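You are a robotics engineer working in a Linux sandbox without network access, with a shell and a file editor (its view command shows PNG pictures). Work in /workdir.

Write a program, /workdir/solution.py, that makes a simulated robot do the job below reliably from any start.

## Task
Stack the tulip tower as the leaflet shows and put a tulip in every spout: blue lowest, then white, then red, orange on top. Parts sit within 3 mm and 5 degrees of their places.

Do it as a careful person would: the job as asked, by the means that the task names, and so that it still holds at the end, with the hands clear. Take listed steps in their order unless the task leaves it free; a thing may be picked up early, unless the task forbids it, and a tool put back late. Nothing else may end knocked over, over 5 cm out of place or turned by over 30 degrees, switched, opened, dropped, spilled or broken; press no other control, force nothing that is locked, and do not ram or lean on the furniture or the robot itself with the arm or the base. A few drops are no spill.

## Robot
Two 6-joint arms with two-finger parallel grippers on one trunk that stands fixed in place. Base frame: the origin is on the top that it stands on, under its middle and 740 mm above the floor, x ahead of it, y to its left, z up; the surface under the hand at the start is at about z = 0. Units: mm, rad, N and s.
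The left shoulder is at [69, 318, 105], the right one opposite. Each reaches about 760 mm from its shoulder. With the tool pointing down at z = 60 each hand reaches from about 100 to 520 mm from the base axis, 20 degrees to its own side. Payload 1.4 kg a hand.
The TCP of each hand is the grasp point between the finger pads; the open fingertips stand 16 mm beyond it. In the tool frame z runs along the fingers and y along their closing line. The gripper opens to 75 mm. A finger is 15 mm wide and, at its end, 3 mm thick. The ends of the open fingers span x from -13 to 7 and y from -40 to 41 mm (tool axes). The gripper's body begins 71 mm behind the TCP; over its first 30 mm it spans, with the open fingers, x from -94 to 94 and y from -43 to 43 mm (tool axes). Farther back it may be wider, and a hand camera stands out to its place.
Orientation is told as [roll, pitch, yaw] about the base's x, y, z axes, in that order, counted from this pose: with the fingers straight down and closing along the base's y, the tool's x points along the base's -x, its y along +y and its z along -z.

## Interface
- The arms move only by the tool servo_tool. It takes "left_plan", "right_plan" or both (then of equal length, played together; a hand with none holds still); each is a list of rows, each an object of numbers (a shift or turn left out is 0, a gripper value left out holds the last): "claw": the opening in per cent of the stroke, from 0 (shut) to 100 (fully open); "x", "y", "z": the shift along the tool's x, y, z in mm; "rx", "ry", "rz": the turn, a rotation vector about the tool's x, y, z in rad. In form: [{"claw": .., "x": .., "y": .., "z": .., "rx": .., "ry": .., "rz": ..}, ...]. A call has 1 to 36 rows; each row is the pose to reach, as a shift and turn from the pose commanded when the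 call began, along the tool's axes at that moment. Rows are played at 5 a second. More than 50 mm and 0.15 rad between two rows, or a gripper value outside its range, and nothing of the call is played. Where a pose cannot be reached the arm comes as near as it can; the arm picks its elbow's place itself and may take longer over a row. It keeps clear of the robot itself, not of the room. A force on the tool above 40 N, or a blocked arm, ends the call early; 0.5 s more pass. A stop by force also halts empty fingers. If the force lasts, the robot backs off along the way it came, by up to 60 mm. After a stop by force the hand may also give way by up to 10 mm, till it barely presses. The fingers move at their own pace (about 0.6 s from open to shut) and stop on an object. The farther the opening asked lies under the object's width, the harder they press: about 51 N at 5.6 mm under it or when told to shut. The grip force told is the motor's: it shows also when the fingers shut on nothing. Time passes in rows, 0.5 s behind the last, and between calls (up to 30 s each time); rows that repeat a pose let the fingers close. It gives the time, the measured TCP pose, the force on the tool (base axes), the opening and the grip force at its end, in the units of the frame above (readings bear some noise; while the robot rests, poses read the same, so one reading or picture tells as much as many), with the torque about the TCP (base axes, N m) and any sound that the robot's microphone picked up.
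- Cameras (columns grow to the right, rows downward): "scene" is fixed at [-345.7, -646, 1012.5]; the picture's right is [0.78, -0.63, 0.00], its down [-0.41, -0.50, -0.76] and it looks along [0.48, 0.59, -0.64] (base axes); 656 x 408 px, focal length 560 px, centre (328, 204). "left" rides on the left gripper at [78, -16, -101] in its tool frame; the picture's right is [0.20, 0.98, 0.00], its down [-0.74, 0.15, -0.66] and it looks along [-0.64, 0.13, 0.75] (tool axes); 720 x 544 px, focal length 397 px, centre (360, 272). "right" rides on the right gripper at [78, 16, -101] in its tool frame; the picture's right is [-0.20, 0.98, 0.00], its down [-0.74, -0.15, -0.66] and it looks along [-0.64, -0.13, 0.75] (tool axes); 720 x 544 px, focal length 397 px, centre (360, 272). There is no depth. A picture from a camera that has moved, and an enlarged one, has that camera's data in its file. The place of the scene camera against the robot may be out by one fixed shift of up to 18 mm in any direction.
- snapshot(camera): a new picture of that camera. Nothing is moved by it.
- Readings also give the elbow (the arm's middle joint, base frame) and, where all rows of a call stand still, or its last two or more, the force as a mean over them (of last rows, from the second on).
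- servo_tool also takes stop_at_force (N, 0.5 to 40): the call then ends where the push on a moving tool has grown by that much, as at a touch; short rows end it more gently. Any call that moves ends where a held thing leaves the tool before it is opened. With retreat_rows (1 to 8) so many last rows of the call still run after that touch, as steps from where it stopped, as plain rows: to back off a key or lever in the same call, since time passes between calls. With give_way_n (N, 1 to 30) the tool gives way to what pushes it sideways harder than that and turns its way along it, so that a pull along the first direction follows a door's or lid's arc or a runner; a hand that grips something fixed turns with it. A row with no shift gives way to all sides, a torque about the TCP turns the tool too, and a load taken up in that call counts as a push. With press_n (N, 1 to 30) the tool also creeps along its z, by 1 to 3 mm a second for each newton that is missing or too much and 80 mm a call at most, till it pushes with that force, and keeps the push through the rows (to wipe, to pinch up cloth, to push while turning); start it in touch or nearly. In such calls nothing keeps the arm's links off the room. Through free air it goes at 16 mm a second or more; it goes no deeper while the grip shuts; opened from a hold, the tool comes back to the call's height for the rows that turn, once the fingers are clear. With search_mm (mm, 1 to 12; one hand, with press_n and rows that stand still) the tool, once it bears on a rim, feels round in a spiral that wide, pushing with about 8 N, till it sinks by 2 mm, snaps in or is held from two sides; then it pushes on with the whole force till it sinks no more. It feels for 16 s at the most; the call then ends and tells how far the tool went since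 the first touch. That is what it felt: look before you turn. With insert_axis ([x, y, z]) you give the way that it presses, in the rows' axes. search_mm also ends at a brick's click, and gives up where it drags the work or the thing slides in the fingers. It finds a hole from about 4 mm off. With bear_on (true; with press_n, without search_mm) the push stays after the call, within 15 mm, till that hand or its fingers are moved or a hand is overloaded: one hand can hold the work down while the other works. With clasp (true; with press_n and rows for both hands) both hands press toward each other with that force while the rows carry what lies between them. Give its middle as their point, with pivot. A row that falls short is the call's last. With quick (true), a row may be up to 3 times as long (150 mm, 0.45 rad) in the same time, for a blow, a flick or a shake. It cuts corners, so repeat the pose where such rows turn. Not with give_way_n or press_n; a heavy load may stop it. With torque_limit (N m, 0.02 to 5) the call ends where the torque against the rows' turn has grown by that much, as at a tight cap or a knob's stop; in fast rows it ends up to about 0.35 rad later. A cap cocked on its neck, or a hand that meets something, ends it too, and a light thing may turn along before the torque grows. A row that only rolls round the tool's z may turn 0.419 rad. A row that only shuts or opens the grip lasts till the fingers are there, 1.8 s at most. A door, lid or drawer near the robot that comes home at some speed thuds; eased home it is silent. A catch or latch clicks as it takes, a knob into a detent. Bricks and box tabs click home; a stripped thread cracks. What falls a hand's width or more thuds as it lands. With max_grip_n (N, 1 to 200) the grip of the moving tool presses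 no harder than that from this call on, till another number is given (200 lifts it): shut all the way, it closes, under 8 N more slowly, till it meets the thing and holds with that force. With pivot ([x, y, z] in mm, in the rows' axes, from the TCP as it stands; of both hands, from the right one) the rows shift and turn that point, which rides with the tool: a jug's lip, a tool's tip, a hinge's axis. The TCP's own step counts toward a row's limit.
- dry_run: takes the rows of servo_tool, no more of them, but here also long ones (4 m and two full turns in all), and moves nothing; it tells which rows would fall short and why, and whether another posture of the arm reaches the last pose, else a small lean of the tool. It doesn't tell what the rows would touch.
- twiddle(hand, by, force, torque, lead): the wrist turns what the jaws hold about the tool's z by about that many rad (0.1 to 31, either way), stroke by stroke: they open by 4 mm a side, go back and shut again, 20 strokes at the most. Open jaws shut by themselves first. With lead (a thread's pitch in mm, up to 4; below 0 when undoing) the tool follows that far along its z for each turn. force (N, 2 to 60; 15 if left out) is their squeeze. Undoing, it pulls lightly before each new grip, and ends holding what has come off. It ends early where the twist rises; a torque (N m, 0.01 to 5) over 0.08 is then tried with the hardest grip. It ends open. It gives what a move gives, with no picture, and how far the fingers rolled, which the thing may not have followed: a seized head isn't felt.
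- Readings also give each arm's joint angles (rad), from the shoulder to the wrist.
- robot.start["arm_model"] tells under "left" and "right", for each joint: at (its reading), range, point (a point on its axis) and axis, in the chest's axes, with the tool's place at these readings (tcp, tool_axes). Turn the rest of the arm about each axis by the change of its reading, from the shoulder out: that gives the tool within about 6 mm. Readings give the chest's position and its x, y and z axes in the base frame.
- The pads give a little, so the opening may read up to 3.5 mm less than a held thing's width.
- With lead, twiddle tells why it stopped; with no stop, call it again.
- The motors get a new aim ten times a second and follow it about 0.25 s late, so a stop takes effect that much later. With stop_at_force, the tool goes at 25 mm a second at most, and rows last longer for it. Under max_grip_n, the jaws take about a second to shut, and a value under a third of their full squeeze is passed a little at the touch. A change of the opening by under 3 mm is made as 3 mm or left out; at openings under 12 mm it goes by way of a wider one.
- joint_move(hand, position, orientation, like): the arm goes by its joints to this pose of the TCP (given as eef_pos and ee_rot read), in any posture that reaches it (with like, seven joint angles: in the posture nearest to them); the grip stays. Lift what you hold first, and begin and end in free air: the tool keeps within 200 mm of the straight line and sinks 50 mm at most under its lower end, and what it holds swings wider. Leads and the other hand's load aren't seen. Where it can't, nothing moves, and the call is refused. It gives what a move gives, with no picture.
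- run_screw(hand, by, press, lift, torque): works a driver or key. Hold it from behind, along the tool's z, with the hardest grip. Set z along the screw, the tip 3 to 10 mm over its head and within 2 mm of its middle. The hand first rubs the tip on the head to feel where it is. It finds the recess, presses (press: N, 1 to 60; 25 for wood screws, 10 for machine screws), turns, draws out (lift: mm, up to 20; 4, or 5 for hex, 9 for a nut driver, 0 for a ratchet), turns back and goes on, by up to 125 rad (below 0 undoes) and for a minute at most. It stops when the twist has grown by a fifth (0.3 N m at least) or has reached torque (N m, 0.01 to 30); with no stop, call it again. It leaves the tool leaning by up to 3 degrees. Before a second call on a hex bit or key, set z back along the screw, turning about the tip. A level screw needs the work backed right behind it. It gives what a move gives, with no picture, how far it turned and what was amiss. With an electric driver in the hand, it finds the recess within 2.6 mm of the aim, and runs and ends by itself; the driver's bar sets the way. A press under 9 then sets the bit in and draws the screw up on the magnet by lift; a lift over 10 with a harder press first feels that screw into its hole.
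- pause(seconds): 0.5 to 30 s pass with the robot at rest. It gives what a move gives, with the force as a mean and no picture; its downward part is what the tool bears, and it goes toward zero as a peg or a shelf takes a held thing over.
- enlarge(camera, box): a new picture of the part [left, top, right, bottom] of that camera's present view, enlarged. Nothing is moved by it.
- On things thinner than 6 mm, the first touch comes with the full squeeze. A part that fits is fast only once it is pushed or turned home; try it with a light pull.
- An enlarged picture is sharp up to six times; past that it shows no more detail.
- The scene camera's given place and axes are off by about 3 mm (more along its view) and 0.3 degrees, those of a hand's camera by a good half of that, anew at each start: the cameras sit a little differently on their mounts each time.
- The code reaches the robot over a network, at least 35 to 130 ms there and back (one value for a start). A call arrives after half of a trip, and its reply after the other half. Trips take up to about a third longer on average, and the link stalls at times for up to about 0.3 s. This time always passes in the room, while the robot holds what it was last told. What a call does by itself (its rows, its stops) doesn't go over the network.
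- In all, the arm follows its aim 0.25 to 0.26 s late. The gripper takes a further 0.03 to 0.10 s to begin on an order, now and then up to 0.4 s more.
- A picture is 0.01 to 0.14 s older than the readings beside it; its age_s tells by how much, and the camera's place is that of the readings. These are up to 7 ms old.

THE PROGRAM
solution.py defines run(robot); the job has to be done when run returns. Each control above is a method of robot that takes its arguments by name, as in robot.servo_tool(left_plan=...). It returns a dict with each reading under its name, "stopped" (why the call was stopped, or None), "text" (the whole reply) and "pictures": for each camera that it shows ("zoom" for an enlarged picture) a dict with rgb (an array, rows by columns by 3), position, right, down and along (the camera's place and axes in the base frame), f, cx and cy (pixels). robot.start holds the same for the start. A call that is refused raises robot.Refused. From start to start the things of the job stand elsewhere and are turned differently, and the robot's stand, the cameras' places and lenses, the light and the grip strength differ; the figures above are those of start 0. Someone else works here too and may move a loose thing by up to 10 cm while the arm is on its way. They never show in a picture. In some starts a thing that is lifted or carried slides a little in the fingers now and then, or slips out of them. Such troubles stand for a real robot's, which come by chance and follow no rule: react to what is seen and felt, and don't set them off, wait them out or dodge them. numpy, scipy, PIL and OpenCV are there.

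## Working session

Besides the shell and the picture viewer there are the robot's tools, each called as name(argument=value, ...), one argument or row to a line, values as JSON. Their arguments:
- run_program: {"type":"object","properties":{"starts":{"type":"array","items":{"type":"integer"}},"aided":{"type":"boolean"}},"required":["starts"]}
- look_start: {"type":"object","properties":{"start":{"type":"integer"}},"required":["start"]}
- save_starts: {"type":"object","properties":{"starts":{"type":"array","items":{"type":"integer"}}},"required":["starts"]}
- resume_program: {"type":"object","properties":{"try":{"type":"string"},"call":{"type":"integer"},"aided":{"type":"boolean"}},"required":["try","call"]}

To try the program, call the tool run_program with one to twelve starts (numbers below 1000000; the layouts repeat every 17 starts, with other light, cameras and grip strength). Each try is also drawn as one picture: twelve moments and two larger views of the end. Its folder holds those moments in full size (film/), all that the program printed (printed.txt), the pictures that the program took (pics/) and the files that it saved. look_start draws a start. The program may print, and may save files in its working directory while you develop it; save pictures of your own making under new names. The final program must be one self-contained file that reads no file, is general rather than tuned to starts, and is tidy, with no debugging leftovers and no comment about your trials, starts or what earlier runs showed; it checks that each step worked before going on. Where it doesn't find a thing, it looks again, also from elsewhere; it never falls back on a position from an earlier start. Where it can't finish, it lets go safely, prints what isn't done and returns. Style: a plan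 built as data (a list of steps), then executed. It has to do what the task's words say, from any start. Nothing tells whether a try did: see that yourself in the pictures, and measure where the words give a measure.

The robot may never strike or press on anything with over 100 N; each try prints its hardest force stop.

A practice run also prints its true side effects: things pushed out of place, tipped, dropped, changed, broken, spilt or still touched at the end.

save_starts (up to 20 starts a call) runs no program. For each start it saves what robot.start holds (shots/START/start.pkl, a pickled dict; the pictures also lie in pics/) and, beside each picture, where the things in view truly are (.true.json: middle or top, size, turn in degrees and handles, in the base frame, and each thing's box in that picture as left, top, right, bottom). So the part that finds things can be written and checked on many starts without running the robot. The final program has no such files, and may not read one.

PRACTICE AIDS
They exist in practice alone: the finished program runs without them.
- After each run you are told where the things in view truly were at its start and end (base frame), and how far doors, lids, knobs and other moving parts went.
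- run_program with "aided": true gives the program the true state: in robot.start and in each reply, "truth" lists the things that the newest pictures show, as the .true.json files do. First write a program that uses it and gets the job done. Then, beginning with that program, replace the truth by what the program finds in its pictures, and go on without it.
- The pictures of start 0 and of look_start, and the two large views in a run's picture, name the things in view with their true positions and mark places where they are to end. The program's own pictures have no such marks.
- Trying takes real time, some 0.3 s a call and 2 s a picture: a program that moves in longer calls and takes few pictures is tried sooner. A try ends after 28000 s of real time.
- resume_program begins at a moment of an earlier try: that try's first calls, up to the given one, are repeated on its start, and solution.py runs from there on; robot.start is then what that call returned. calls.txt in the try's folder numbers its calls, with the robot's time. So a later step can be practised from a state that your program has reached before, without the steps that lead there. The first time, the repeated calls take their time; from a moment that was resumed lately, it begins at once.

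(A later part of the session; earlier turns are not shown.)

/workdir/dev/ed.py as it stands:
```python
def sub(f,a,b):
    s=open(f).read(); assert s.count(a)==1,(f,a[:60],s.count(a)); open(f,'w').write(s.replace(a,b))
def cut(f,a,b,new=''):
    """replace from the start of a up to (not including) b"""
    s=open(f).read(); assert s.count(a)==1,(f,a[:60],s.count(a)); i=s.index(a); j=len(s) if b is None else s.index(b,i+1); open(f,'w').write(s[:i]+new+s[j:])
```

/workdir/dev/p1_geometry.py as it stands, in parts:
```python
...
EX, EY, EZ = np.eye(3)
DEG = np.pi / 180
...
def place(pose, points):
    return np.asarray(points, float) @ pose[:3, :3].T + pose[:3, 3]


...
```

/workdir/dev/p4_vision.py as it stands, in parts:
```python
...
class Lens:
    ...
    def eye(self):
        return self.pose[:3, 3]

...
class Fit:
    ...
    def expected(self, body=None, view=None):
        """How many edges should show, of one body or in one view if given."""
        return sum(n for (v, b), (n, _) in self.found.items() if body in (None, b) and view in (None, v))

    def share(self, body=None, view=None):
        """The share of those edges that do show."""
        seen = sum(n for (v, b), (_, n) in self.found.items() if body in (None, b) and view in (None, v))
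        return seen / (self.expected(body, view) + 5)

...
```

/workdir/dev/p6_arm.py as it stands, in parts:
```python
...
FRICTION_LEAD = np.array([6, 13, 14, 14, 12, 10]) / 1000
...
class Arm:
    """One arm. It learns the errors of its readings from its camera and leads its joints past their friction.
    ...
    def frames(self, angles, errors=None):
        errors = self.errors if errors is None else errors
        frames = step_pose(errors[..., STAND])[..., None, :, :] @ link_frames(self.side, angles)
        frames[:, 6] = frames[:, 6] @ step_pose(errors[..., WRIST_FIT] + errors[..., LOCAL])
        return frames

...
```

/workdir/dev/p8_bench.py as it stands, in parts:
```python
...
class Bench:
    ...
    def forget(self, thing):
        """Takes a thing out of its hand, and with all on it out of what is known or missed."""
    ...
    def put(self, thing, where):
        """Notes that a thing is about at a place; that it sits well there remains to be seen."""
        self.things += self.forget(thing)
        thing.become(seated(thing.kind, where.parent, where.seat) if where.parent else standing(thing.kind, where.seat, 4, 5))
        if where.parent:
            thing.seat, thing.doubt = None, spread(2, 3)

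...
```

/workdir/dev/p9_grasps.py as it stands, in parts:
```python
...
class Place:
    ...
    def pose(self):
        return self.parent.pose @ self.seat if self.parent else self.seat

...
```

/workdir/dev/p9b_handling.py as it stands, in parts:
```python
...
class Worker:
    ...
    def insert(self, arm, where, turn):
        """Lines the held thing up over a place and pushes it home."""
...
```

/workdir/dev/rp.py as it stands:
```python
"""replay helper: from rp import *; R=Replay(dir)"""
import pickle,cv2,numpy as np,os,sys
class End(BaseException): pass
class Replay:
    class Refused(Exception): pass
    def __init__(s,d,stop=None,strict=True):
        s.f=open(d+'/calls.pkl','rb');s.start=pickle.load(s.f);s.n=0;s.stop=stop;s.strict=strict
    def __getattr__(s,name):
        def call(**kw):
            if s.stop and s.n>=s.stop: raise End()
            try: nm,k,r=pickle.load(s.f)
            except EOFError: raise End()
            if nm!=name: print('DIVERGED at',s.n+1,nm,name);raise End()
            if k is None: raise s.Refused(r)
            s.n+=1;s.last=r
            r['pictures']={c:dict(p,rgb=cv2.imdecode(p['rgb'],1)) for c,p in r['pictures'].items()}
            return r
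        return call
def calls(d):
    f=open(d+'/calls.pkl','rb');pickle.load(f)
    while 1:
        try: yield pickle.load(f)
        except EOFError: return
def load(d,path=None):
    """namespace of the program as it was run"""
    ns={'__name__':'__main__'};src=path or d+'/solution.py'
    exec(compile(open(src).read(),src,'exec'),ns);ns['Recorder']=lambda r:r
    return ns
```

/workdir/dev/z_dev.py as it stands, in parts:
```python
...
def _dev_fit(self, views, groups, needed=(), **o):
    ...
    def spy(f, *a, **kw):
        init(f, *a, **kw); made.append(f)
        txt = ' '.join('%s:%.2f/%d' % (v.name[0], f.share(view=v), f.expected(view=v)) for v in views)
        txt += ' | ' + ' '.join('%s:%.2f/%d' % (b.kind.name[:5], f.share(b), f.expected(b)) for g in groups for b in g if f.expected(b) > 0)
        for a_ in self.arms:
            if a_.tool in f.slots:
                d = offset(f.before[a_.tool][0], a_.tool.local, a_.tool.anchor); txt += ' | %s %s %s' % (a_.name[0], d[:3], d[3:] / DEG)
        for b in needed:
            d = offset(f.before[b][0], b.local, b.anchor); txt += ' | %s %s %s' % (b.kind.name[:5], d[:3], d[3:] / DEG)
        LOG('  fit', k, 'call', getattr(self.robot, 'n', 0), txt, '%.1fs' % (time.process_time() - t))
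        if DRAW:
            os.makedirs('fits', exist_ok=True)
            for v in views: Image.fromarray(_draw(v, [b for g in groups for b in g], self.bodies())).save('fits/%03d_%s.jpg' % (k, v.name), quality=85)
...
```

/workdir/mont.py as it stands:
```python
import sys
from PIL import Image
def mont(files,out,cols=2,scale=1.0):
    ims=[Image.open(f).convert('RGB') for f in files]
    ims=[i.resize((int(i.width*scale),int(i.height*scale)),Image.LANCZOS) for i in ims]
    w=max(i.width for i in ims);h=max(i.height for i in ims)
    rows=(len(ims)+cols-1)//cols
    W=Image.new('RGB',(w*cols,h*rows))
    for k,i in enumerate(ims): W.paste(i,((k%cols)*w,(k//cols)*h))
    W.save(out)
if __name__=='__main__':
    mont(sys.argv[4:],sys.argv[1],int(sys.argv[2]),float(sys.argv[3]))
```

```bash
cd /workdir/dev; python - <<'E'
from ed import *
sub('p8_bench.py','        self.things += self.forget(thing)\n','        self.things = self.forget(thing) + self.things\n')
sub('z_dev.py',"txt += ' | ' + ' '.join('%s:%.2f/%d' % (b.kind.name[:5], f.share(b), f.expected(b)) for g in groups for b in g if f.expected(b) > 0)","txt += ' | ' + ' '.join('%s:%.2f/%d' % (b.kind.name[:5], f.share(b), f.expected(b)) for g in groups for b in g if b in needed or f.expected(b) > 30 and f.share(b) < .2)")
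sub('z_dev.py',"txt += ' | %s %s %s' % (b.kind.name[:5], d[:3], d[3:] / DEG)","txt += ' | %s %s %s' % (b.kind.name[:5], d[:3], d[3:] / DEG) if abs(d * [1, 1, 1, 60, 60, 60]).max() > .7 else ''")
sub('z_dev.py',"txt += ' | %s %s %s' % (a_.name[0], d[:3], d[3:] / DEG)","txt += ' | %s %s %s' % (a_.name[0], d[:3], d[3:] / DEG) if abs(d[:3]).max() > 2 else ''")
E
cd ../runs; for s in 6 1 22; do echo == $s; sed -n '/ITEM/,$p' 019_start$s/dev.log | grep -v missing | sed -E 's/ \| (holde|mediu|plint|small|spire|blue|white|red t|yello|orang|large)[^|]*:[^|]*\|/ |/' | cut -c1-210 | awk '/after/{n++} n<1||/after|servo/' ; done
```

```text
== 6
ITEM large tier right 30 0+1 plinth call 55 cpu 20 real 110
  fit 11 call 60 r:0.69/588 | r [-0.6 -1.3 -1.2] [-0.1 -0.1  0.1] | large [-0.2  0.   0.1] [-0. -0. -0.] 0.3s
  fit 12 call 62 r:0.69/477 | r [ 1.6 -1.8 -1. ] [-0.3 -0.2 -0.2] | large [-0.4  0.1 -0. ] [-0. -0.  0.] 0.3s
STOPPED 68 stopped in row 8 (right hand): the held thing left the tool; the commanded pose is now the measured one
TROUBLE 70 the right arm stopped: stopped in row 8 (right hand): the held thing left the tool; the commanded pose is now the measured one
  recognise scene [195. 210.] 0.72 ('large tier', array([175. , 217.7,  -0. ]), 0) 0.7s
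ITEM large tier right 30 1+1 plinth call 76 cpu 23 real 153
  fit 13 call 82 r:0.68/600 | r [-0.9 -0.8 -1. ] [-0.2  0.1 -0. ] | large [-0.3  0.3  0.1] [ 0. -0. -0.] 0.3s
  fit 14 call 84 r:0.53/360 | r [ 0.6 -0.6 -0.2] [-0.1 -0.1 -0.1] | large [-0.3 -0.1 -0. ] [ 0.  -0.  -0.1] 0.3s
  fit 15 call 95 r:0.64/715 l:0.60/414 s:0.50/423 | l [-3.   0.3  2.7] [0.3 0.  0.2] | r [ 0.6 -1.   0.4] [ 0.   0.  -0.1] | large [-0.1 -2.3 -0. ] [ 0.1 -0.1  0.6] | plint [ 0.3  0.9 -0.1] [ 0.  0. -0.] 1.0s
   misfit [ 5.6 21.   1.3]
  fit 16 call 99 r:0.62/730 l:0.63/429 s:0.49/423 | l [-0.1 -0.  -0.1] [ 0. -0. -0.] | r [ 0.1 -0.3  0.4] [ 0. -0. -0.] | large [-0.1 -0.  -0.3] [-0.2  0.7  0. ] | plint [-0.   0.  -0.1] [0. 0. 0.] 1.0s
   misfit [4.5 7.5 1.9]
  fit 17 call 110 r:0.62/713 l:0.63/432 s:0.50/420 | l [ 0.1 -0.2  0. ] [ 0. -0.  0.] | r [-0.9  0.7 -0.3] [ 0.1 -0.   0. ] | large [0.  0.  0.1] [-0.  0. -0.] | plint [-0.  -0.  -0.1] [0. 0. 0.] 1.1s
   misfit [2.8 7.7 1.6]
  fit 18 call 121 r:0.62/698 l:0.62/425 s:0.51/420 | l [-0.  -0.1  0. ] [ 0. -0. -0.] | r [ 0.2 -0.2  0.3] [ 0.1 -0.  -0. ] | large [ 0. -0. -0.] [-0.  -0.1  0. ] | plint [-0.1  0.1 -0. ] [ 0. -0.  0.] 1.1s
   misfit [ 0.5 17.2  0.1]
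  fit 19 call 125 r:0.62/722 l:0.63/431 s:0.49/418 | l [-0. -0. -0.] [ 0. -0.  0.] | r [-0.3 -0.   0.2] [ 0.   0.1 -0.1] | large [-0.  -0.  -0.5] [ 0.1  1.7 -0.1] | plint [ 0.  0. -0.] [ 0.  0. -0.] 1.1s
   misfit [2.8 7.3 1.2]
  fit 20 call 129 r:0.62/718 l:0.66/444 s:0.49/414 | l [-0.1 -0.  -0. ] [-0. -0. -0.] | r [ 0.6 -0.1 -0. ] [ 0.1 -0.1 -0.1] | large [-0.1 -0.  -0.3] [-0.1  1.2  0. ] | plint [-0.1  0.  -0. ] [0. 0. 0.] 1.1s
   misfit [1.  0.1 0.7]
  fit 21 call 134 r:0.64/602 l:0.69/266 s:0.55/220 | l [ 0. -0. -0.] [ 0. -0.  0.] | r [-1.3  0.3 -0.3] [-0.   0.   0.1] | large [-0.5 -0.7 -0.3] [0.  0.1 0.1] 0.8s
   after [ 0.9 -0.3  0.1]
{'snapshot:scene': (3, 1.13), 'enlarge:scene': (22, 1.19), 'joint_move:': (3, 0.93), 'pause:': (3, 0.96), 'servo_tool:': (55, 3.15), 'dry_run:': (22, 0.72), 'snapshot:left': (4, 1.64), 'snapshot:right': (15, 1.
== 1
ITEM large tier right 20 0+0 plinth call 54 cpu 26 real 123
  fit 12 call 59 r:0.44/873 | r [0.2 2.8 2.8] [0.1 0.  0.2] | large [ 1.2  0.2 -0. ] [-0.  -0.   0.3] 0.3s
  fit 13 call 61 r:0.23/329 | r [-0.8 -0.3  0.2] [-0.   0.1  0.1] | large [0.3 0.1 0. ] [ 0. -0.  0.] 0.3s
  fit 13 call 61 r:0.23/329 | r [-0.8 -0.4  0.1] [-0.   0.1  0.1] | large [0.3 0.2 0. ] [ 0. -0.  0.] 1.0s
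  fit 13 REJECTED
TROUBLE 62 the large tier is not where it was
  recognise scene [150. -75.] 0.60 ('large tier', array([157.1, -64.9,  -0. ]), 0) 0.8s
ITEM large tier right 20 0+0 plinth call 66 cpu 29 real 156
  fit 14 call 69 r:0.46/866 | r [0.7 0.6 0.2] [-0.1  0.1 -0.2] | large [ 1.1  0.7 -0. ] [-0.  0.  0.] 0.4s
  fit 15 call 71 r:0.43/501 | r [-0.5 -1.   0.6] [-0.2 -0.   0.1] | large [-0.2  0.  -0.1] [-0. -0. -0.] 0.4s
  fit 16 call 78 r:0.53/485 l:0.53/881 s:0.49/593 | l [1.3 1.4 1.8] [-0.2 -0.3  0.3] | r [-2.4 -2.8 -0.3] [-0.   0.5 -0.1] | large [0.1 2.  0. ] [ 0.3  0.  -0.6] | plint [-0.5  0.  -0.2] [-0.   0.   0.1] 1.1s
   misfit [ 5.8 24.5  1.3]
  fit 17 call 82 r:0.53/488 l:0.54/922 s:0.46/592 | l [-0.1  0.3  0. ] [-0. -0.  0.] | r [ 0.3 -0.5  0.7] [ 0.1  0.  -0.1] | large [-0.   0.   0.1] [0.1 0.  0. ] | plint [ 0.   0.1 -0.1] [-0.  0. -0.] 1.1s
   misfit [ 1.2 11.4  0.6]
  fit 18 call 92 r:0.49/481 l:0.54/935 s:0.49/561 | l [-0.1 -0.   0.1] [-0. -0.  0.] | r [ 0.2 -0.5  0.1] [-0.  -0.  -0.1] | large [-0.3 -0.1 -2. ] [ 0.1 11.2 -0.3] | plint [-0.1  0.3 -0.1] [0. 0. 0.] 0.9s
   misfit [2.7 4.3 9.8]
  fit 19 call 96 r:0.53/447 l:0.53/929 s:0.51/590 | l [0. 0. 0.] [-0.  0. -0.] | r [ 0.1 -0.1  0.2] [ 0.   0.1 -0.1] | large [-0.4 -0.1 -1.7] [-0.   8.7 -0.1] | plint [ 0. -0. -0.] [0.  0.  0.1] 1.0s
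   misfit [2.5 5.2 7.3]
TROUBLE 97 the large tier doesn't go home
ITEM large tier right 40 0+1 plinth call 97 cpu 37 real 245
  fit 20 call 102 r:0.51/431 l:0.53/858 s:0.49/557 | l [ 0.1 -0.  -0. ] [-0. -0. -0.] | r [-0.5 -0.  -0.4] [0.  0.1 0. ] | large [0. 0. 0.] [-0.   0.1 -0. ] | plint [ 0.  0. -0.] [-0.  0. -0.] 1.1s
   misfit [ 5.4 22.1  1.4]
  fit 21 call 106 r:0.51/439 l:0.51/811 s:0.49/544 | l [0. 0. 0.] [-0.  0. -0.] | r [-0.2  0.2 -0.3] [-0.1  0.1  0.1] | large [-0.   0.   0.1] [ 0. -0. -0.] | plint [ 0.   0.1 -0. ] [0. 0. 0.] 1.1s
   misfit [ 4.3 10.6  0.8]
  fit 22 call 113 r:0.51/431 l:0.51/839 s:0.48/538 | l [-0.  0.  0.] [ 0. -0. -0.] | r [ 0.   0.1 -0.1] [-0.   0.1 -0. ] | large [ 0.  -0.   0.1] [0.1 0.  0.1] | plint [ 0.1 -0.  -0. ] [ 0.  0. -0.] 1.1s
   misfit [ 0.3 12.3  0.2]
  fit 23 call 117 r:0.52/450 l:0.51/755 s:0.47/530 | l [ 0.  0. -0.] [-0. -0. -0.] | r [ 0.1 -0.   0.1] [ 0.1 -0.  -0. ] | large [-0.1  0.  -0. ] [-0.   0.2 -0. ] | plint [ 0.   0.1 -0. ] [0. 0. 0.] 1.1s
   misfit [0.3 0.  0.5]
  fit 24 call 122 r:0.57/235 l:0.57/657 s:0.50/350 | l [-0.  0.  0.] [-0. -0. -0.] | r [0.1 0.1 0.4] [ 0.  -0.  -0.1] | large [ 0.2 -0.1 -0.3] [ 0.1  0.2 -0. ] 0.9s
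   after [ 0.2 -0.3  0.3]
{'snapshot:scene': (3, 1.4), 'enlarge:scene': (22, 1.23), 'joint_move:': (2, 1.16), 'pause:': (2, 0.87), 'servo_tool:': (41, 3.77), 'dry_run:': (21, 0.86), 'snapshot:left': (5, 1.75), 'snapshot:right': (17, 1.6
== 22
ITEM large tier left 20 0+0 plinth call 47 cpu 15 real 97
TROUBLE 57 no clear way for the left arm
ITEM large tier right 30 0+1 plinth call 57 cpu 16 real 112
  fit 12 call 66 r:0.52/414 | r [-1.4  0.1 -0.5] [-0.2  0.3  0.3] | large [-0.2  0.5  0. ] [ 0.  -0.  -0.1] 0.3s
  fit 13 call 68 r:0.41/317 | r [ 0.5 -1.2 -0.2] [-0.1  0.3  0. ] | large [-0.2 -0.2  0. ] [-0.  -0.  -0.1] 0.3s
  fit 14 call 80 r:0.58/721 l:0.55/483 s:0.65/493 | l [-3.1  0.7  1.9] [-0.  -0.6  0.5] | r [-0.5 -0.7  0.3] [-0.4 -0.2 -0.2] | large [0.2 0.  0.2] [-0.2 -0.  -0.3] | plint [ 0.5  0.6 -0.2] [-0.   0.  -0.1] 1.1
   misfit [ 5.7 22.5  1.3]
  fit 15 call 84 r:0.57/735 l:0.55/482 s:0.64/479 | l [-0.3 -0.1  0. ] [ 0. -0.  0.] | r [ 0.2 -0.2  0.2] [-0.   0.  -0.2] | large [-0.   0.1 -0.5] [-0.3  1.4  0.2] | plint [ 0.1  0.1 -0.1] [-0.  0. -0.] 1.1s
   misfit [3.3 7.7 2.4]
  fit 16 call 95 r:0.57/717 l:0.57/488 s:0.66/483 | l [-0.1 -0.1 -0. ] [ 0. -0. -0.] | r [ 0.4  0.1 -0.1] [-0.   0.1  0. ] | large [ 0. -0. -0.] [-0. -0.  0.] | plint [ 0.3  0.2 -0. ] [-0.  0.  0.] 1.2s
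   misfit [ 0.9 12.7  1.2]
  fit 17 call 99 r:0.57/712 l:0.57/467 s:0.64/475 | l [ 0. -0. -0.] [ 0.  0. -0.] | r [-0.1  0.2  0.1] [-0.1 -0.1  0. ] | large [-0.1 -0.   0.1] [ 0. -0. -0.] | plint [ 0.2 -0.  -0. ] [-0. -0. -0.] 1.1s
   misfit [1.1 0.3 0.3]
  fit 18 call 104 r:0.62/634 l:0.61/282 s:0.64/307 | l [-0. -0. -0.] [-0.  0. -0.] | r [-0.   0.5  0.5] [-0.  0.  0.] | large [-0.8 -0.6  0.1] [0.  0.1 0.1] 0.7s
   after [1.  0.1 0.1]
{'snapshot:scene': (1, 1.12), 'enlarge:scene': (15, 1.25), 'joint_move:': (2, 0.81), 'pause:': (2, 0.79), 'servo_tool:': (38, 3.1), 'dry_run:': (25, 0.62), 'snapshot:left': (4, 1.38), 'snapshot:right': (12, 1.5
```

```bash
cd /workdir/dev && export OMP_NUM_THREADS=1 OPENBLAS_NUM_THREADS=1 && cat > drv.py <<'E'
"""replay runs and collect every drive: python drv.py rundir... -> rundir/drives.pkl"""
import sys,os,pickle; sys.path.insert(0,'/workdir/dev'); os.makedirs('/tmp/rp',exist_ok=True)
from rp import *
import io,contextlib
for d in [os.path.abspath(x) for x in sys.argv[1:]]:
    cwd=os.getcwd();os.chdir('/tmp/rp')
    ns=load(d);ns['DRAW']=False;R=Replay(d);Arm=ns['Arm'];old=Arm.drive;out=[]
    def drive(self,path,opening=None,extra=0.0,free=True,**k):
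        a0,m0,sag,slack,t0,aim0,w0=self.angles.copy(),self.motors.copy(),self.sag.copy(),self.slack.copy(),self.tool.pose.copy(),self.aim.copy(),self.way.copy()
        old(self,path,opening,extra,free,**k)
        out.append(dict(n=R.n,arm=self.name,caller=sys._getframe(1).f_code.co_name,load=self.load and self.load.kind.name,local=self.load and self.load.local,a0=a0,m0=m0,aim0=aim0,w0=w0,goal=path[-1],a1=self.angles.copy(),m1=self.motors.copy(),aim=self.aim.copy(),
            sag=sag,slack=slack,extra=extra,free=free,way=self.way.copy(),t0=t0,tg=self.frames(path[-1][None])[0,6],t1=self.tool.pose.copy(),J=self.effects[:,:6].copy(),rows=len(path),force=R.last[self.name+'_wrist_force']))
    Arm.drive=drive
    with contextlib.redirect_stdout(io.StringIO()):
        try: ns['run'](R)
        except End: print('END',file=sys.stderr)
    pickle.dump(out,open(d+'/drives.pkl','wb'));os.chdir(cwd)
E
(python drv.py ../runs/019_start{6,8} & python drv.py ../runs/019_start{1,22}; wait); cat > drv2.py <<'E'
from dv import *
np.set_printoptions(precision=1,suppress=True,linewidth=220)
lo,hi=int(sys.argv[2]),int(sys.argv[3])
f=lambda v:' '.join('%4.0f'%x for x in v)
for r in pickle.load(open(sys.argv[1]+'/drives.pkl','rb')):
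    if lo<=r['n']<=hi:
        L=r['local'] if r['load'] else np.eye(4)
        print(r['n'],r['arm'][0],r['caller'][:3],(r['load'] or '-')[:3],'mv',f(1000*(r['goal']-r['a0'])),'| err',f(1000*(r['a1']-r['goal'])),'| sag',f(1000*r['sag']),'| mm',(r['t1']@L-r['tg']@L)[:3,3])
E
python drv2.py ../runs/019_start1 70 122;python drv2.py ../runs/019_start6 84 130
```

```text
70 r gli - mv  -10   87  245 -336    7   -5 | err   -0   -5   -0   -1    5   -6 | sag    1   -3   -0   -4    1   -1 | mm [-0.3  0.6  1. ]
73 r gli lar mv   -0  -21  -67   87    0   -0 | err   -2    6   11    5    2   -0 | sag    1   -1   -0   -4   -1    1 | mm [-2.1 -5.3 -4.8]
75 r mov lar mv -412  530 -790  324 -175  534 | err    4    3    4    5    3    0 | sag    1   -1   -0   -4   -1    1 | mm [-3.3 -0.1 -2.3]
79 r gli lar mv   -5   -6   56  -72   -4    3 | err    2    7   -1    4    2    1 | sag   -0   -2   -2   -6   -2    1 | mm [-1.6  0.1 -2.4]
83 r set lar mv    0   -5    0   -4    0   -6 | err    0    6   -3    1   -0    0 | sag   -0   -3   -2   -6   -3    1 | mm [ 0.2  0.1 -1.5]
84 r set lar mv    0   -4    0    0    0   -3 | err    0    3    1   -1    0    1 | sag   -0   -4   -2   -6   -3    1 | mm [-0.2  0.1 -1.5]
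85 r set lar mv    0   -4    0    0    0   -3 | err    1    4    1   -1    0    1 | sag   -0   -5   -2   -6   -3    1 | mm [-0.3  0.1 -1.5]
86 r set lar mv    0   -4    0    0   -2    0 | err    0    4   -0    0    2    0 | sag   -0   -6   -2   -6   -3    1 | mm [-0.5  0.3 -1.4]
87 r set lar mv    0   -4    0    0   -3    0 | err   -2    4   -1    1   -5    2 | sag   -0   -7   -2   -6   -3    1 | mm [ 1.2 -1.4 -1.2]
88 r set lar mv    0   -3    0    0    8    0 | err    0   -2    0   -0    0   -1 | sag   -0   -9   -2   -6   -2    1 | mm [-0.1  0.1  0.5]
89 r gli lar mv    1    0   64  -64   -3    8 | err   -2   -0  -14   -3  -16   -5 | sag   -0  -10   -2   -6   -3    1 | mm [6.8 0.2 4.7]
93 r gli lar mv   68 -113  210 -213 -134   27 | err   -4  -15   -8   -1  -13   -8 | sag   -0  -10   -2   -6   -3    1 | mm [ 5.2 -0.8  8.5]
97 r gli lar mv   -0   -8  -78   87    0   -0 | err   -2    7    5    6    4   -2 | sag   -0  -10   -2   -6   -3    1 | mm [-2.4 -2.7 -4.6]
99 r mov lar mv   58  -77  115 -134 -117   11 | err    1    5    4   12   11    4 | sag   -0  -10   -2   -6   -3    1 | mm [-4.6 -1.5 -4.6]
103 r gli lar mv   -1    3   42  -67  -13   -3 | err    0   -4    8    6   11   -2 | sag   -1  -11   -2   -8   -4    0 | mm [-4.  -1.3 -2.4]
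107 r set lar mv    0    0    0  -15  -12    0 | err    0   -2    3   11    9   -1 | sag   -1  -10   -3   -9   -6    0 | mm [-3.5 -1.5 -1.7]
108 r set lar mv    0    0    0  -14   -9    0 | err   -0    0   -1    6    3    0 | sag   -1  -10   -3  -11   -7    0 | mm [-1.4 -0.6 -0.5]
109 r set lar mv    0    0    0   -5   -3    0 | err    0    1   -0    6    1    1 | sag   -1  -10   -3  -12   -8    0 | mm [-1.2 -0.9 -0.6]
110 r set lar mv    0    0    0   -6    0   -5 | err   -0   -1    2   -2    1   -1 | sag   -1  -10   -3  -13   -8    0 | mm [-0.1  0.1 -0.1]
114 r gli lar mv   -2   14   43  -53    0    6 | err    1   -8    3   -3   -1    0 | sag   -1  -10   -3  -13   -8    0 | mm [0.  0.4 2.3]
119 r gli - mv   46  -64 -143  230  -22   47 | err   -2   -7   -4   -7   -5   -3 | sag   -1  -10   -3  -13   -8    0 | mm [2.3 0.3 4.6]
85 r set - mv    0    7    0    0   10    0 | err   -1   -0   -3    2   -3   -1 | sag    1    2    2   -3    0    0 | mm [0.9 0.1 1. ]
87 r gli lar mv   -0   -3  -75   78    0   -0 | err   -0    5   11    9   -1    0 | sag    1    2    2   -3    1    0 | mm [-1.6 -5.9 -6.3]
89 r mov lar mv -299  118 -454  275  -53  124 | err    0   -6   33   -6   -3    5 | sag    1    2    2   -3    1    0 | mm [-2.6 -4.2 -6.9]
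92 l mov - mv -1412 -244  591  751 1044 -1811 | err   -2    5   -4    1   -9   -3 | sag    1    1    2   -6   -1    0 | mm [-1.4 -1.4  0.3]
96 r gli lar mv    7  -33   97  -84    1   -9 | err   -1    9    4    9   -1   -1 | sag    0    4   -3   -1    2   -1 | mm [-1.3 -3.7 -6.4]
100 r set lar mv    0    0  -19    0    6    0 | err   -1    1   -7    9   -6   -1 | sag    1    2   -4   -2    2   -1 | mm [ 1.1 -1.9  0.8]
101 r set lar mv    0    0    6   -9    9    0 | err   -0    1   -1   10   -2   -1 | sag    1    2   -3   -2    3   -1 | mm [-0.9 -2.4 -0.9]
102 r set lar mv    0    0    0  -10    0    8 | err   -0    1    2    7   -1   -6 | sag    1    2   -2   -4    3   -1 | mm [-0.7 -2.  -1.5]
103 r set lar mv    0   -2    0   -7    3    0 | err   -1   -0    5   -3   -3   -0 | sag    1    2   -2   -5    3   -0 | mm [ 0.8 -0.7 -1.2]
104 r set lar mv    0   -2    0    0    5    0 | err    0    3   -1    3   -4   -1 | sag    1    2   -2   -5    4   -0 | mm [ 0.3 -1.1 -1.5]
105 r set lar mv    0    0   -4    0    4    0 | err   -0   -0    1    6    6    1 | sag    1    2   -2   -5    5   -0 | mm [-1.9 -1.  -0.4]
106 r set lar mv    0    0    0   -6   -5    0 | err   -0    3    6   -1   -1    1 | sag    1    2   -2   -5    5   -0 | mm [-0.5 -1.1 -3.2]
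107 r set lar mv    0   -7    0   -3    0    0 | err    0    2   14   -2    0   -0 | sag    1    2   -2   -5    5   -0 | mm [-1.6 -2.2 -5.3]
111 r set lar mv    0  -10    0   -7   -5    0 | err    2   13    0   -1   -3    1 | sag    1    2   -2   -5    5   -0 | mm [-0.5 -0.1 -6.9]
112 r set lar mv    0  -13    0    0    0   -2 | err   -1   10   15   -8    1   -5 | sag    1   -0   -2   -5    5   -0 | mm [ 0.  -1.6 -9. ]
113 r set lar mv    0  -18    0    0    0    6 | err    0   15    2   -1    1   -3 | sag    1   -2   -2   -5    5    0 | mm [-0.4 -0.6 -8.2]
114 r set lar mv    0  -16    0    0    0    0 | err   -1    7    5    1   -0    0 | sag    1   -5   -2   -5    5    1 | mm [-0.6 -1.6 -5.5]
115 r set lar mv    0  -10    0   -7    0    9 | err   -0    6    8    1    0    2 | sag    1   -7   -2   -5    5    1 | mm [-1.3 -1.8 -5.2]
116 r set lar mv    0   -9    0   -6    0    0 | err    0    9    8   -3    1    1 | sag    1   -8   -2   -5    5    0 | mm [-1.  -1.1 -6.7]
117 r set lar mv    0  -11   -3    0    0   -5 | err    2    3   -2    5   -2    1 | sag    1   -9   -2   -5    5    0 | mm [-1.2 -0.6 -1.4]
118 r set lar mv    0    0   -4    0    0   -7 | err   -1   -2  -11   11    1   -2 | sag    1  -11   -2   -5    5    0 | mm [-0.2 -0.4  3.7]
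122 r gli lar mv    1  -22  118  -96   -2    5 | err   -1  -18   -1    8   -1   11 | sag    1  -11   -1   -5    5    1 | mm [-0.8 -1.   9.1]
126 r gli lar mv   -5  -19   89  -83   19   -9 | err    0  -10    1    3    5   -1 | sag    1  -11   -1   -5    5    1 | mm [-1.4  0.2  4.8]
```

```bash
cd /workdir/dev && export OMP_NUM_THREADS=1 OPENBLAS_NUM_THREADS=1 && cat > drv3.py <<'E'
from dv import *
D=[];F=[]
for d in sys.argv[1:]:
    R=pickle.load(open(d+'/drives.pkl','rb'))
    for r in R:
        r['run']=d
        if r['caller']=='settle' : continue
        mv=r['goal']-r['a0']
        if r['load']:
            com=place(r['t1']@r['local'],30*EZ);lev=(r['J'][:3]+np.cross(r['J'][3:].T,com-r['t1'][:3,3]).T)[2]
            if not r['free'] and (r['tg']-r['t0'])[2,3]<0: continue
        else: lev=np.zeros(6)
        for j in range(6):
            if abs(mv[j])>0.012: D.append((j,r['load'] or '-',lev[j],r['way'][j],1000*(r['sag'][j]-(r['a1']-r['goal'])[j]),1000*r['slack'][j],d+r['arm'],r['caller']))
        F.append((r['load'],r['force'][2]))
for j in range(6):
    for kind in sorted({x[1] for x in D}):
        X=[x for x in D if x[0]==j and x[1]==kind]
        if len(X)<3: continue
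        base={k:np.mean([x[4] for x in D if x[0]==j and x[1]=='-' and x[6]==k]) for k in {x[6] for x in X}}
        y=np.array([x[4]-base[x[6]] for x in X])+np.array([x[3]*(x[5]-1000*FRICTION_LEAD[j]) for x in X]);A=np.array([(x[2]/100,x[3]) for x in X])
        c=np.linalg.lstsq(A,y,rcond=1e-3)[0];print(j,kind,len(X),'per100mm,extra friction',c,'lever rms %.0f'%(100*A[:,0].std()),'mean %.0f'%(100*A[:,0].mean()),'res %.1f'%(y-A@c).std())
for k in {f[0] for f in F}: print(k,np.mean([f[1] for f in F if f[0]==k]),np.std([f[1] for f in F if f[0]==k]))
E
python drv3.py ../runs/019_start*
```

```text
0 - 72 per100mm,extra friction [0.   0.92] lever rms 0 mean 0 res 2.3
0 large tier 5 per100mm,extra friction [10.02  0.47] lever rms 2 mean -2 res 1.4
1 - 84 per100mm,extra friction [ 0.   -0.01] lever rms 0 mean 0 res 5.8
1 large tier 11 per100mm,extra friction [1.5  6.03] lever rms 98 mean -398 res 5.9
2 - 85 per100mm,extra friction [ 0.   -0.51] lever rms 0 mean 0 res 5.0
2 large tier 16 per100mm,extra friction [2.92 4.65] lever rms 16 mean -302 res 5.6
3 - 82 per100mm,extra friction [ 0.   -0.22] lever rms 0 mean 0 res 5.1
3 large tier 16 per100mm,extra friction [12.21  0.81] lever rms 17 mean -55 res 4.0
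4 - 68 per100mm,extra friction [0.  1.5] lever rms 0 mean 0 res 3.0
4 large tier 6 per100mm,extra friction [24.56  0.37] lever rms 31 mean -10 res 1.9
5 - 72 per100mm,extra friction [0.   1.32] lever rms 0 mean 0 res 2.8
5 large tier 4 per100mm,extra friction [-308.85    0.01] lever rms 1 mean 1 res 2.1
None -0.009302325581395328 1.1264915597467378
large tier -1.5437500000000002 1.9121221031879738
```

```bash
cd /workdir/dev; python - <<'E'
from rp import *
for s in (22,6,1,8):
  for i,(n,k,r) in enumerate(calls('/workdir/runs/019_start%d'%s)):
    if n=='dry_run' and 'every' not in r['text']: print(s,i+1,len(list(k.values())[0]),r['text'][:260])
E
cd ../runs; python ../mont.py /tmp/a.png 2 1 019_start1/fits/013_right.jpg 019_start1/fits/015_right.jpg 019_start1/fits/018_left.jpg 019_start1/fits/018_scene.jpg
```

```text
22 50 25 left hand would fall short: row 24 (row 24: joint 6 at its end (1 is at the shoulder); short by 20.0 mm and 4.206 rad; another posture of the arm reaches the last pose)
22 51 25 left hand would fall short: row 24 (row 24: joint 6 at its end (1 is at the shoulder); short by 19.0 mm and 4.206 rad; another posture of the arm reaches the last pose)
22 52 25 left hand would fall short: row 24 (row 24: joint 6 at its end (1 is at the shoulder); short by 30.0 mm and 4.206 rad; another posture of the arm reaches the last pose)
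22 55 25 left hand would fall short: row 24 (row 24: joint 6 at its end (1 is at the shoulder); short by 18.0 mm and 4.224 rad; another posture of the arm reaches the last pose)
22 56 24 left hand would fall short: row 24 (row 24: joint 6 at its end (1 is at the shoulder); short by 12.0 mm and 4.241 rad; another posture of the arm reaches the last pose)
22 57 25 left hand would fall short: row 24 (row 24: joint 6 at its end (1 is at the shoulder); short by 22.0 mm and 4.206 rad; another posture of the arm reaches the last pose)
22 58 15 left hand would fall short: row 14, 15 (row 14: joint 4 at its end (1 is at the shoulder); short by 5.0 mm and 3.473 rad; another posture of the arm reaches the last pose)
22 59 15 left hand would fall short: row 14, 15 (row 14: joint 4 at its end (1 is at the shoulder); short by 5.0 mm and 3.473 rad; another posture of the arm reaches the last pose)
22 60 15 left hand would fall short: row 14, 15 (row 14: joint 4 at its end (1 is at the shoulder); short by 5.0 mm and 3.473 rad; another posture of the arm reaches the last pose)
22 61 15 left hand would fall short: row 14, 15 (row 14: joint 4 at its end (1 is at the shoulder); short by 5.0 mm and 3.473 rad; another posture of the arm reaches the last pose)
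6 36 20 right hand would fall short: row 19 (row 19: joint 4 at its end (1 is at the shoulder); short by 27.0 mm and 4.625 rad; another posture of the arm reaches the last pose)
6 37 20 right hand would fall short: row 19 (row 19: joint 4 at its end (1 is at the shoulder); short by 27.0 mm and 4.625 rad; another posture of the arm reaches the last pose)
6 38 20 right hand would fall short: row 19 (row 19: joint 4 at its end (1 is at the shoulder); short by 27.0 mm and 4.625 rad; another posture of the arm reaches the last pose)
6 39 20 right hand would fall short: row 19 (row 19: joint 4 at its end (1 is at the shoulder); short by 27.0 mm and 4.625 rad; another posture of the arm reaches the last pose)
1 38 21 left hand would fall short: row 17, 18, 19, 20, 21 (row 17: joint 6 at its end (1 is at the shoulder); short by 8.0 mm and 3.124 rad; another posture of the arm reaches the last pose)
1 39 23 left hand would fall short: row 19, 20, 21, 22, 23 (row 19: joint 6 at its end (1 is at the shoulder); short by 7.0 mm and 3.019 rad; another posture of the arm reaches the last pose)
1 40 20 left hand would fall short: row 17, 18, 19, 20 (row 17: joint 6 at its end (1 is at the shoulder); short by 10.0 mm and 2.967 rad; another posture of the arm reaches the last pose)
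1 41 17 left hand would fall short: row 14, 15, 16, 17 (row 14: joint 6 at its end (1 is at the shoulder); short by 7.0 mm and 2.915 rad; another posture of the arm reaches the last pose)
1 42 17 left hand would fall short: row 14, 15, 16, 17 (row 14: joint 6 at its end (1 is at the shoulder); short by 7.0 mm and 2.915 rad; another posture of the arm reaches the last pose)
1 43 17 left hand would fall short: row 14, 15, 16, 17 (row 14: joint 6 at its end (1 is at the shoulder); short by 7.0 mm and 2.915 rad; another posture of the arm reaches the last pose)
1 44 17 left hand would fall short: row 14, 15, 16, 17 (row 14: joint 6 at its end (1 is at the shoulder); short by 7.0 mm and 2.915 rad; another posture of the arm reaches the last pose)
```

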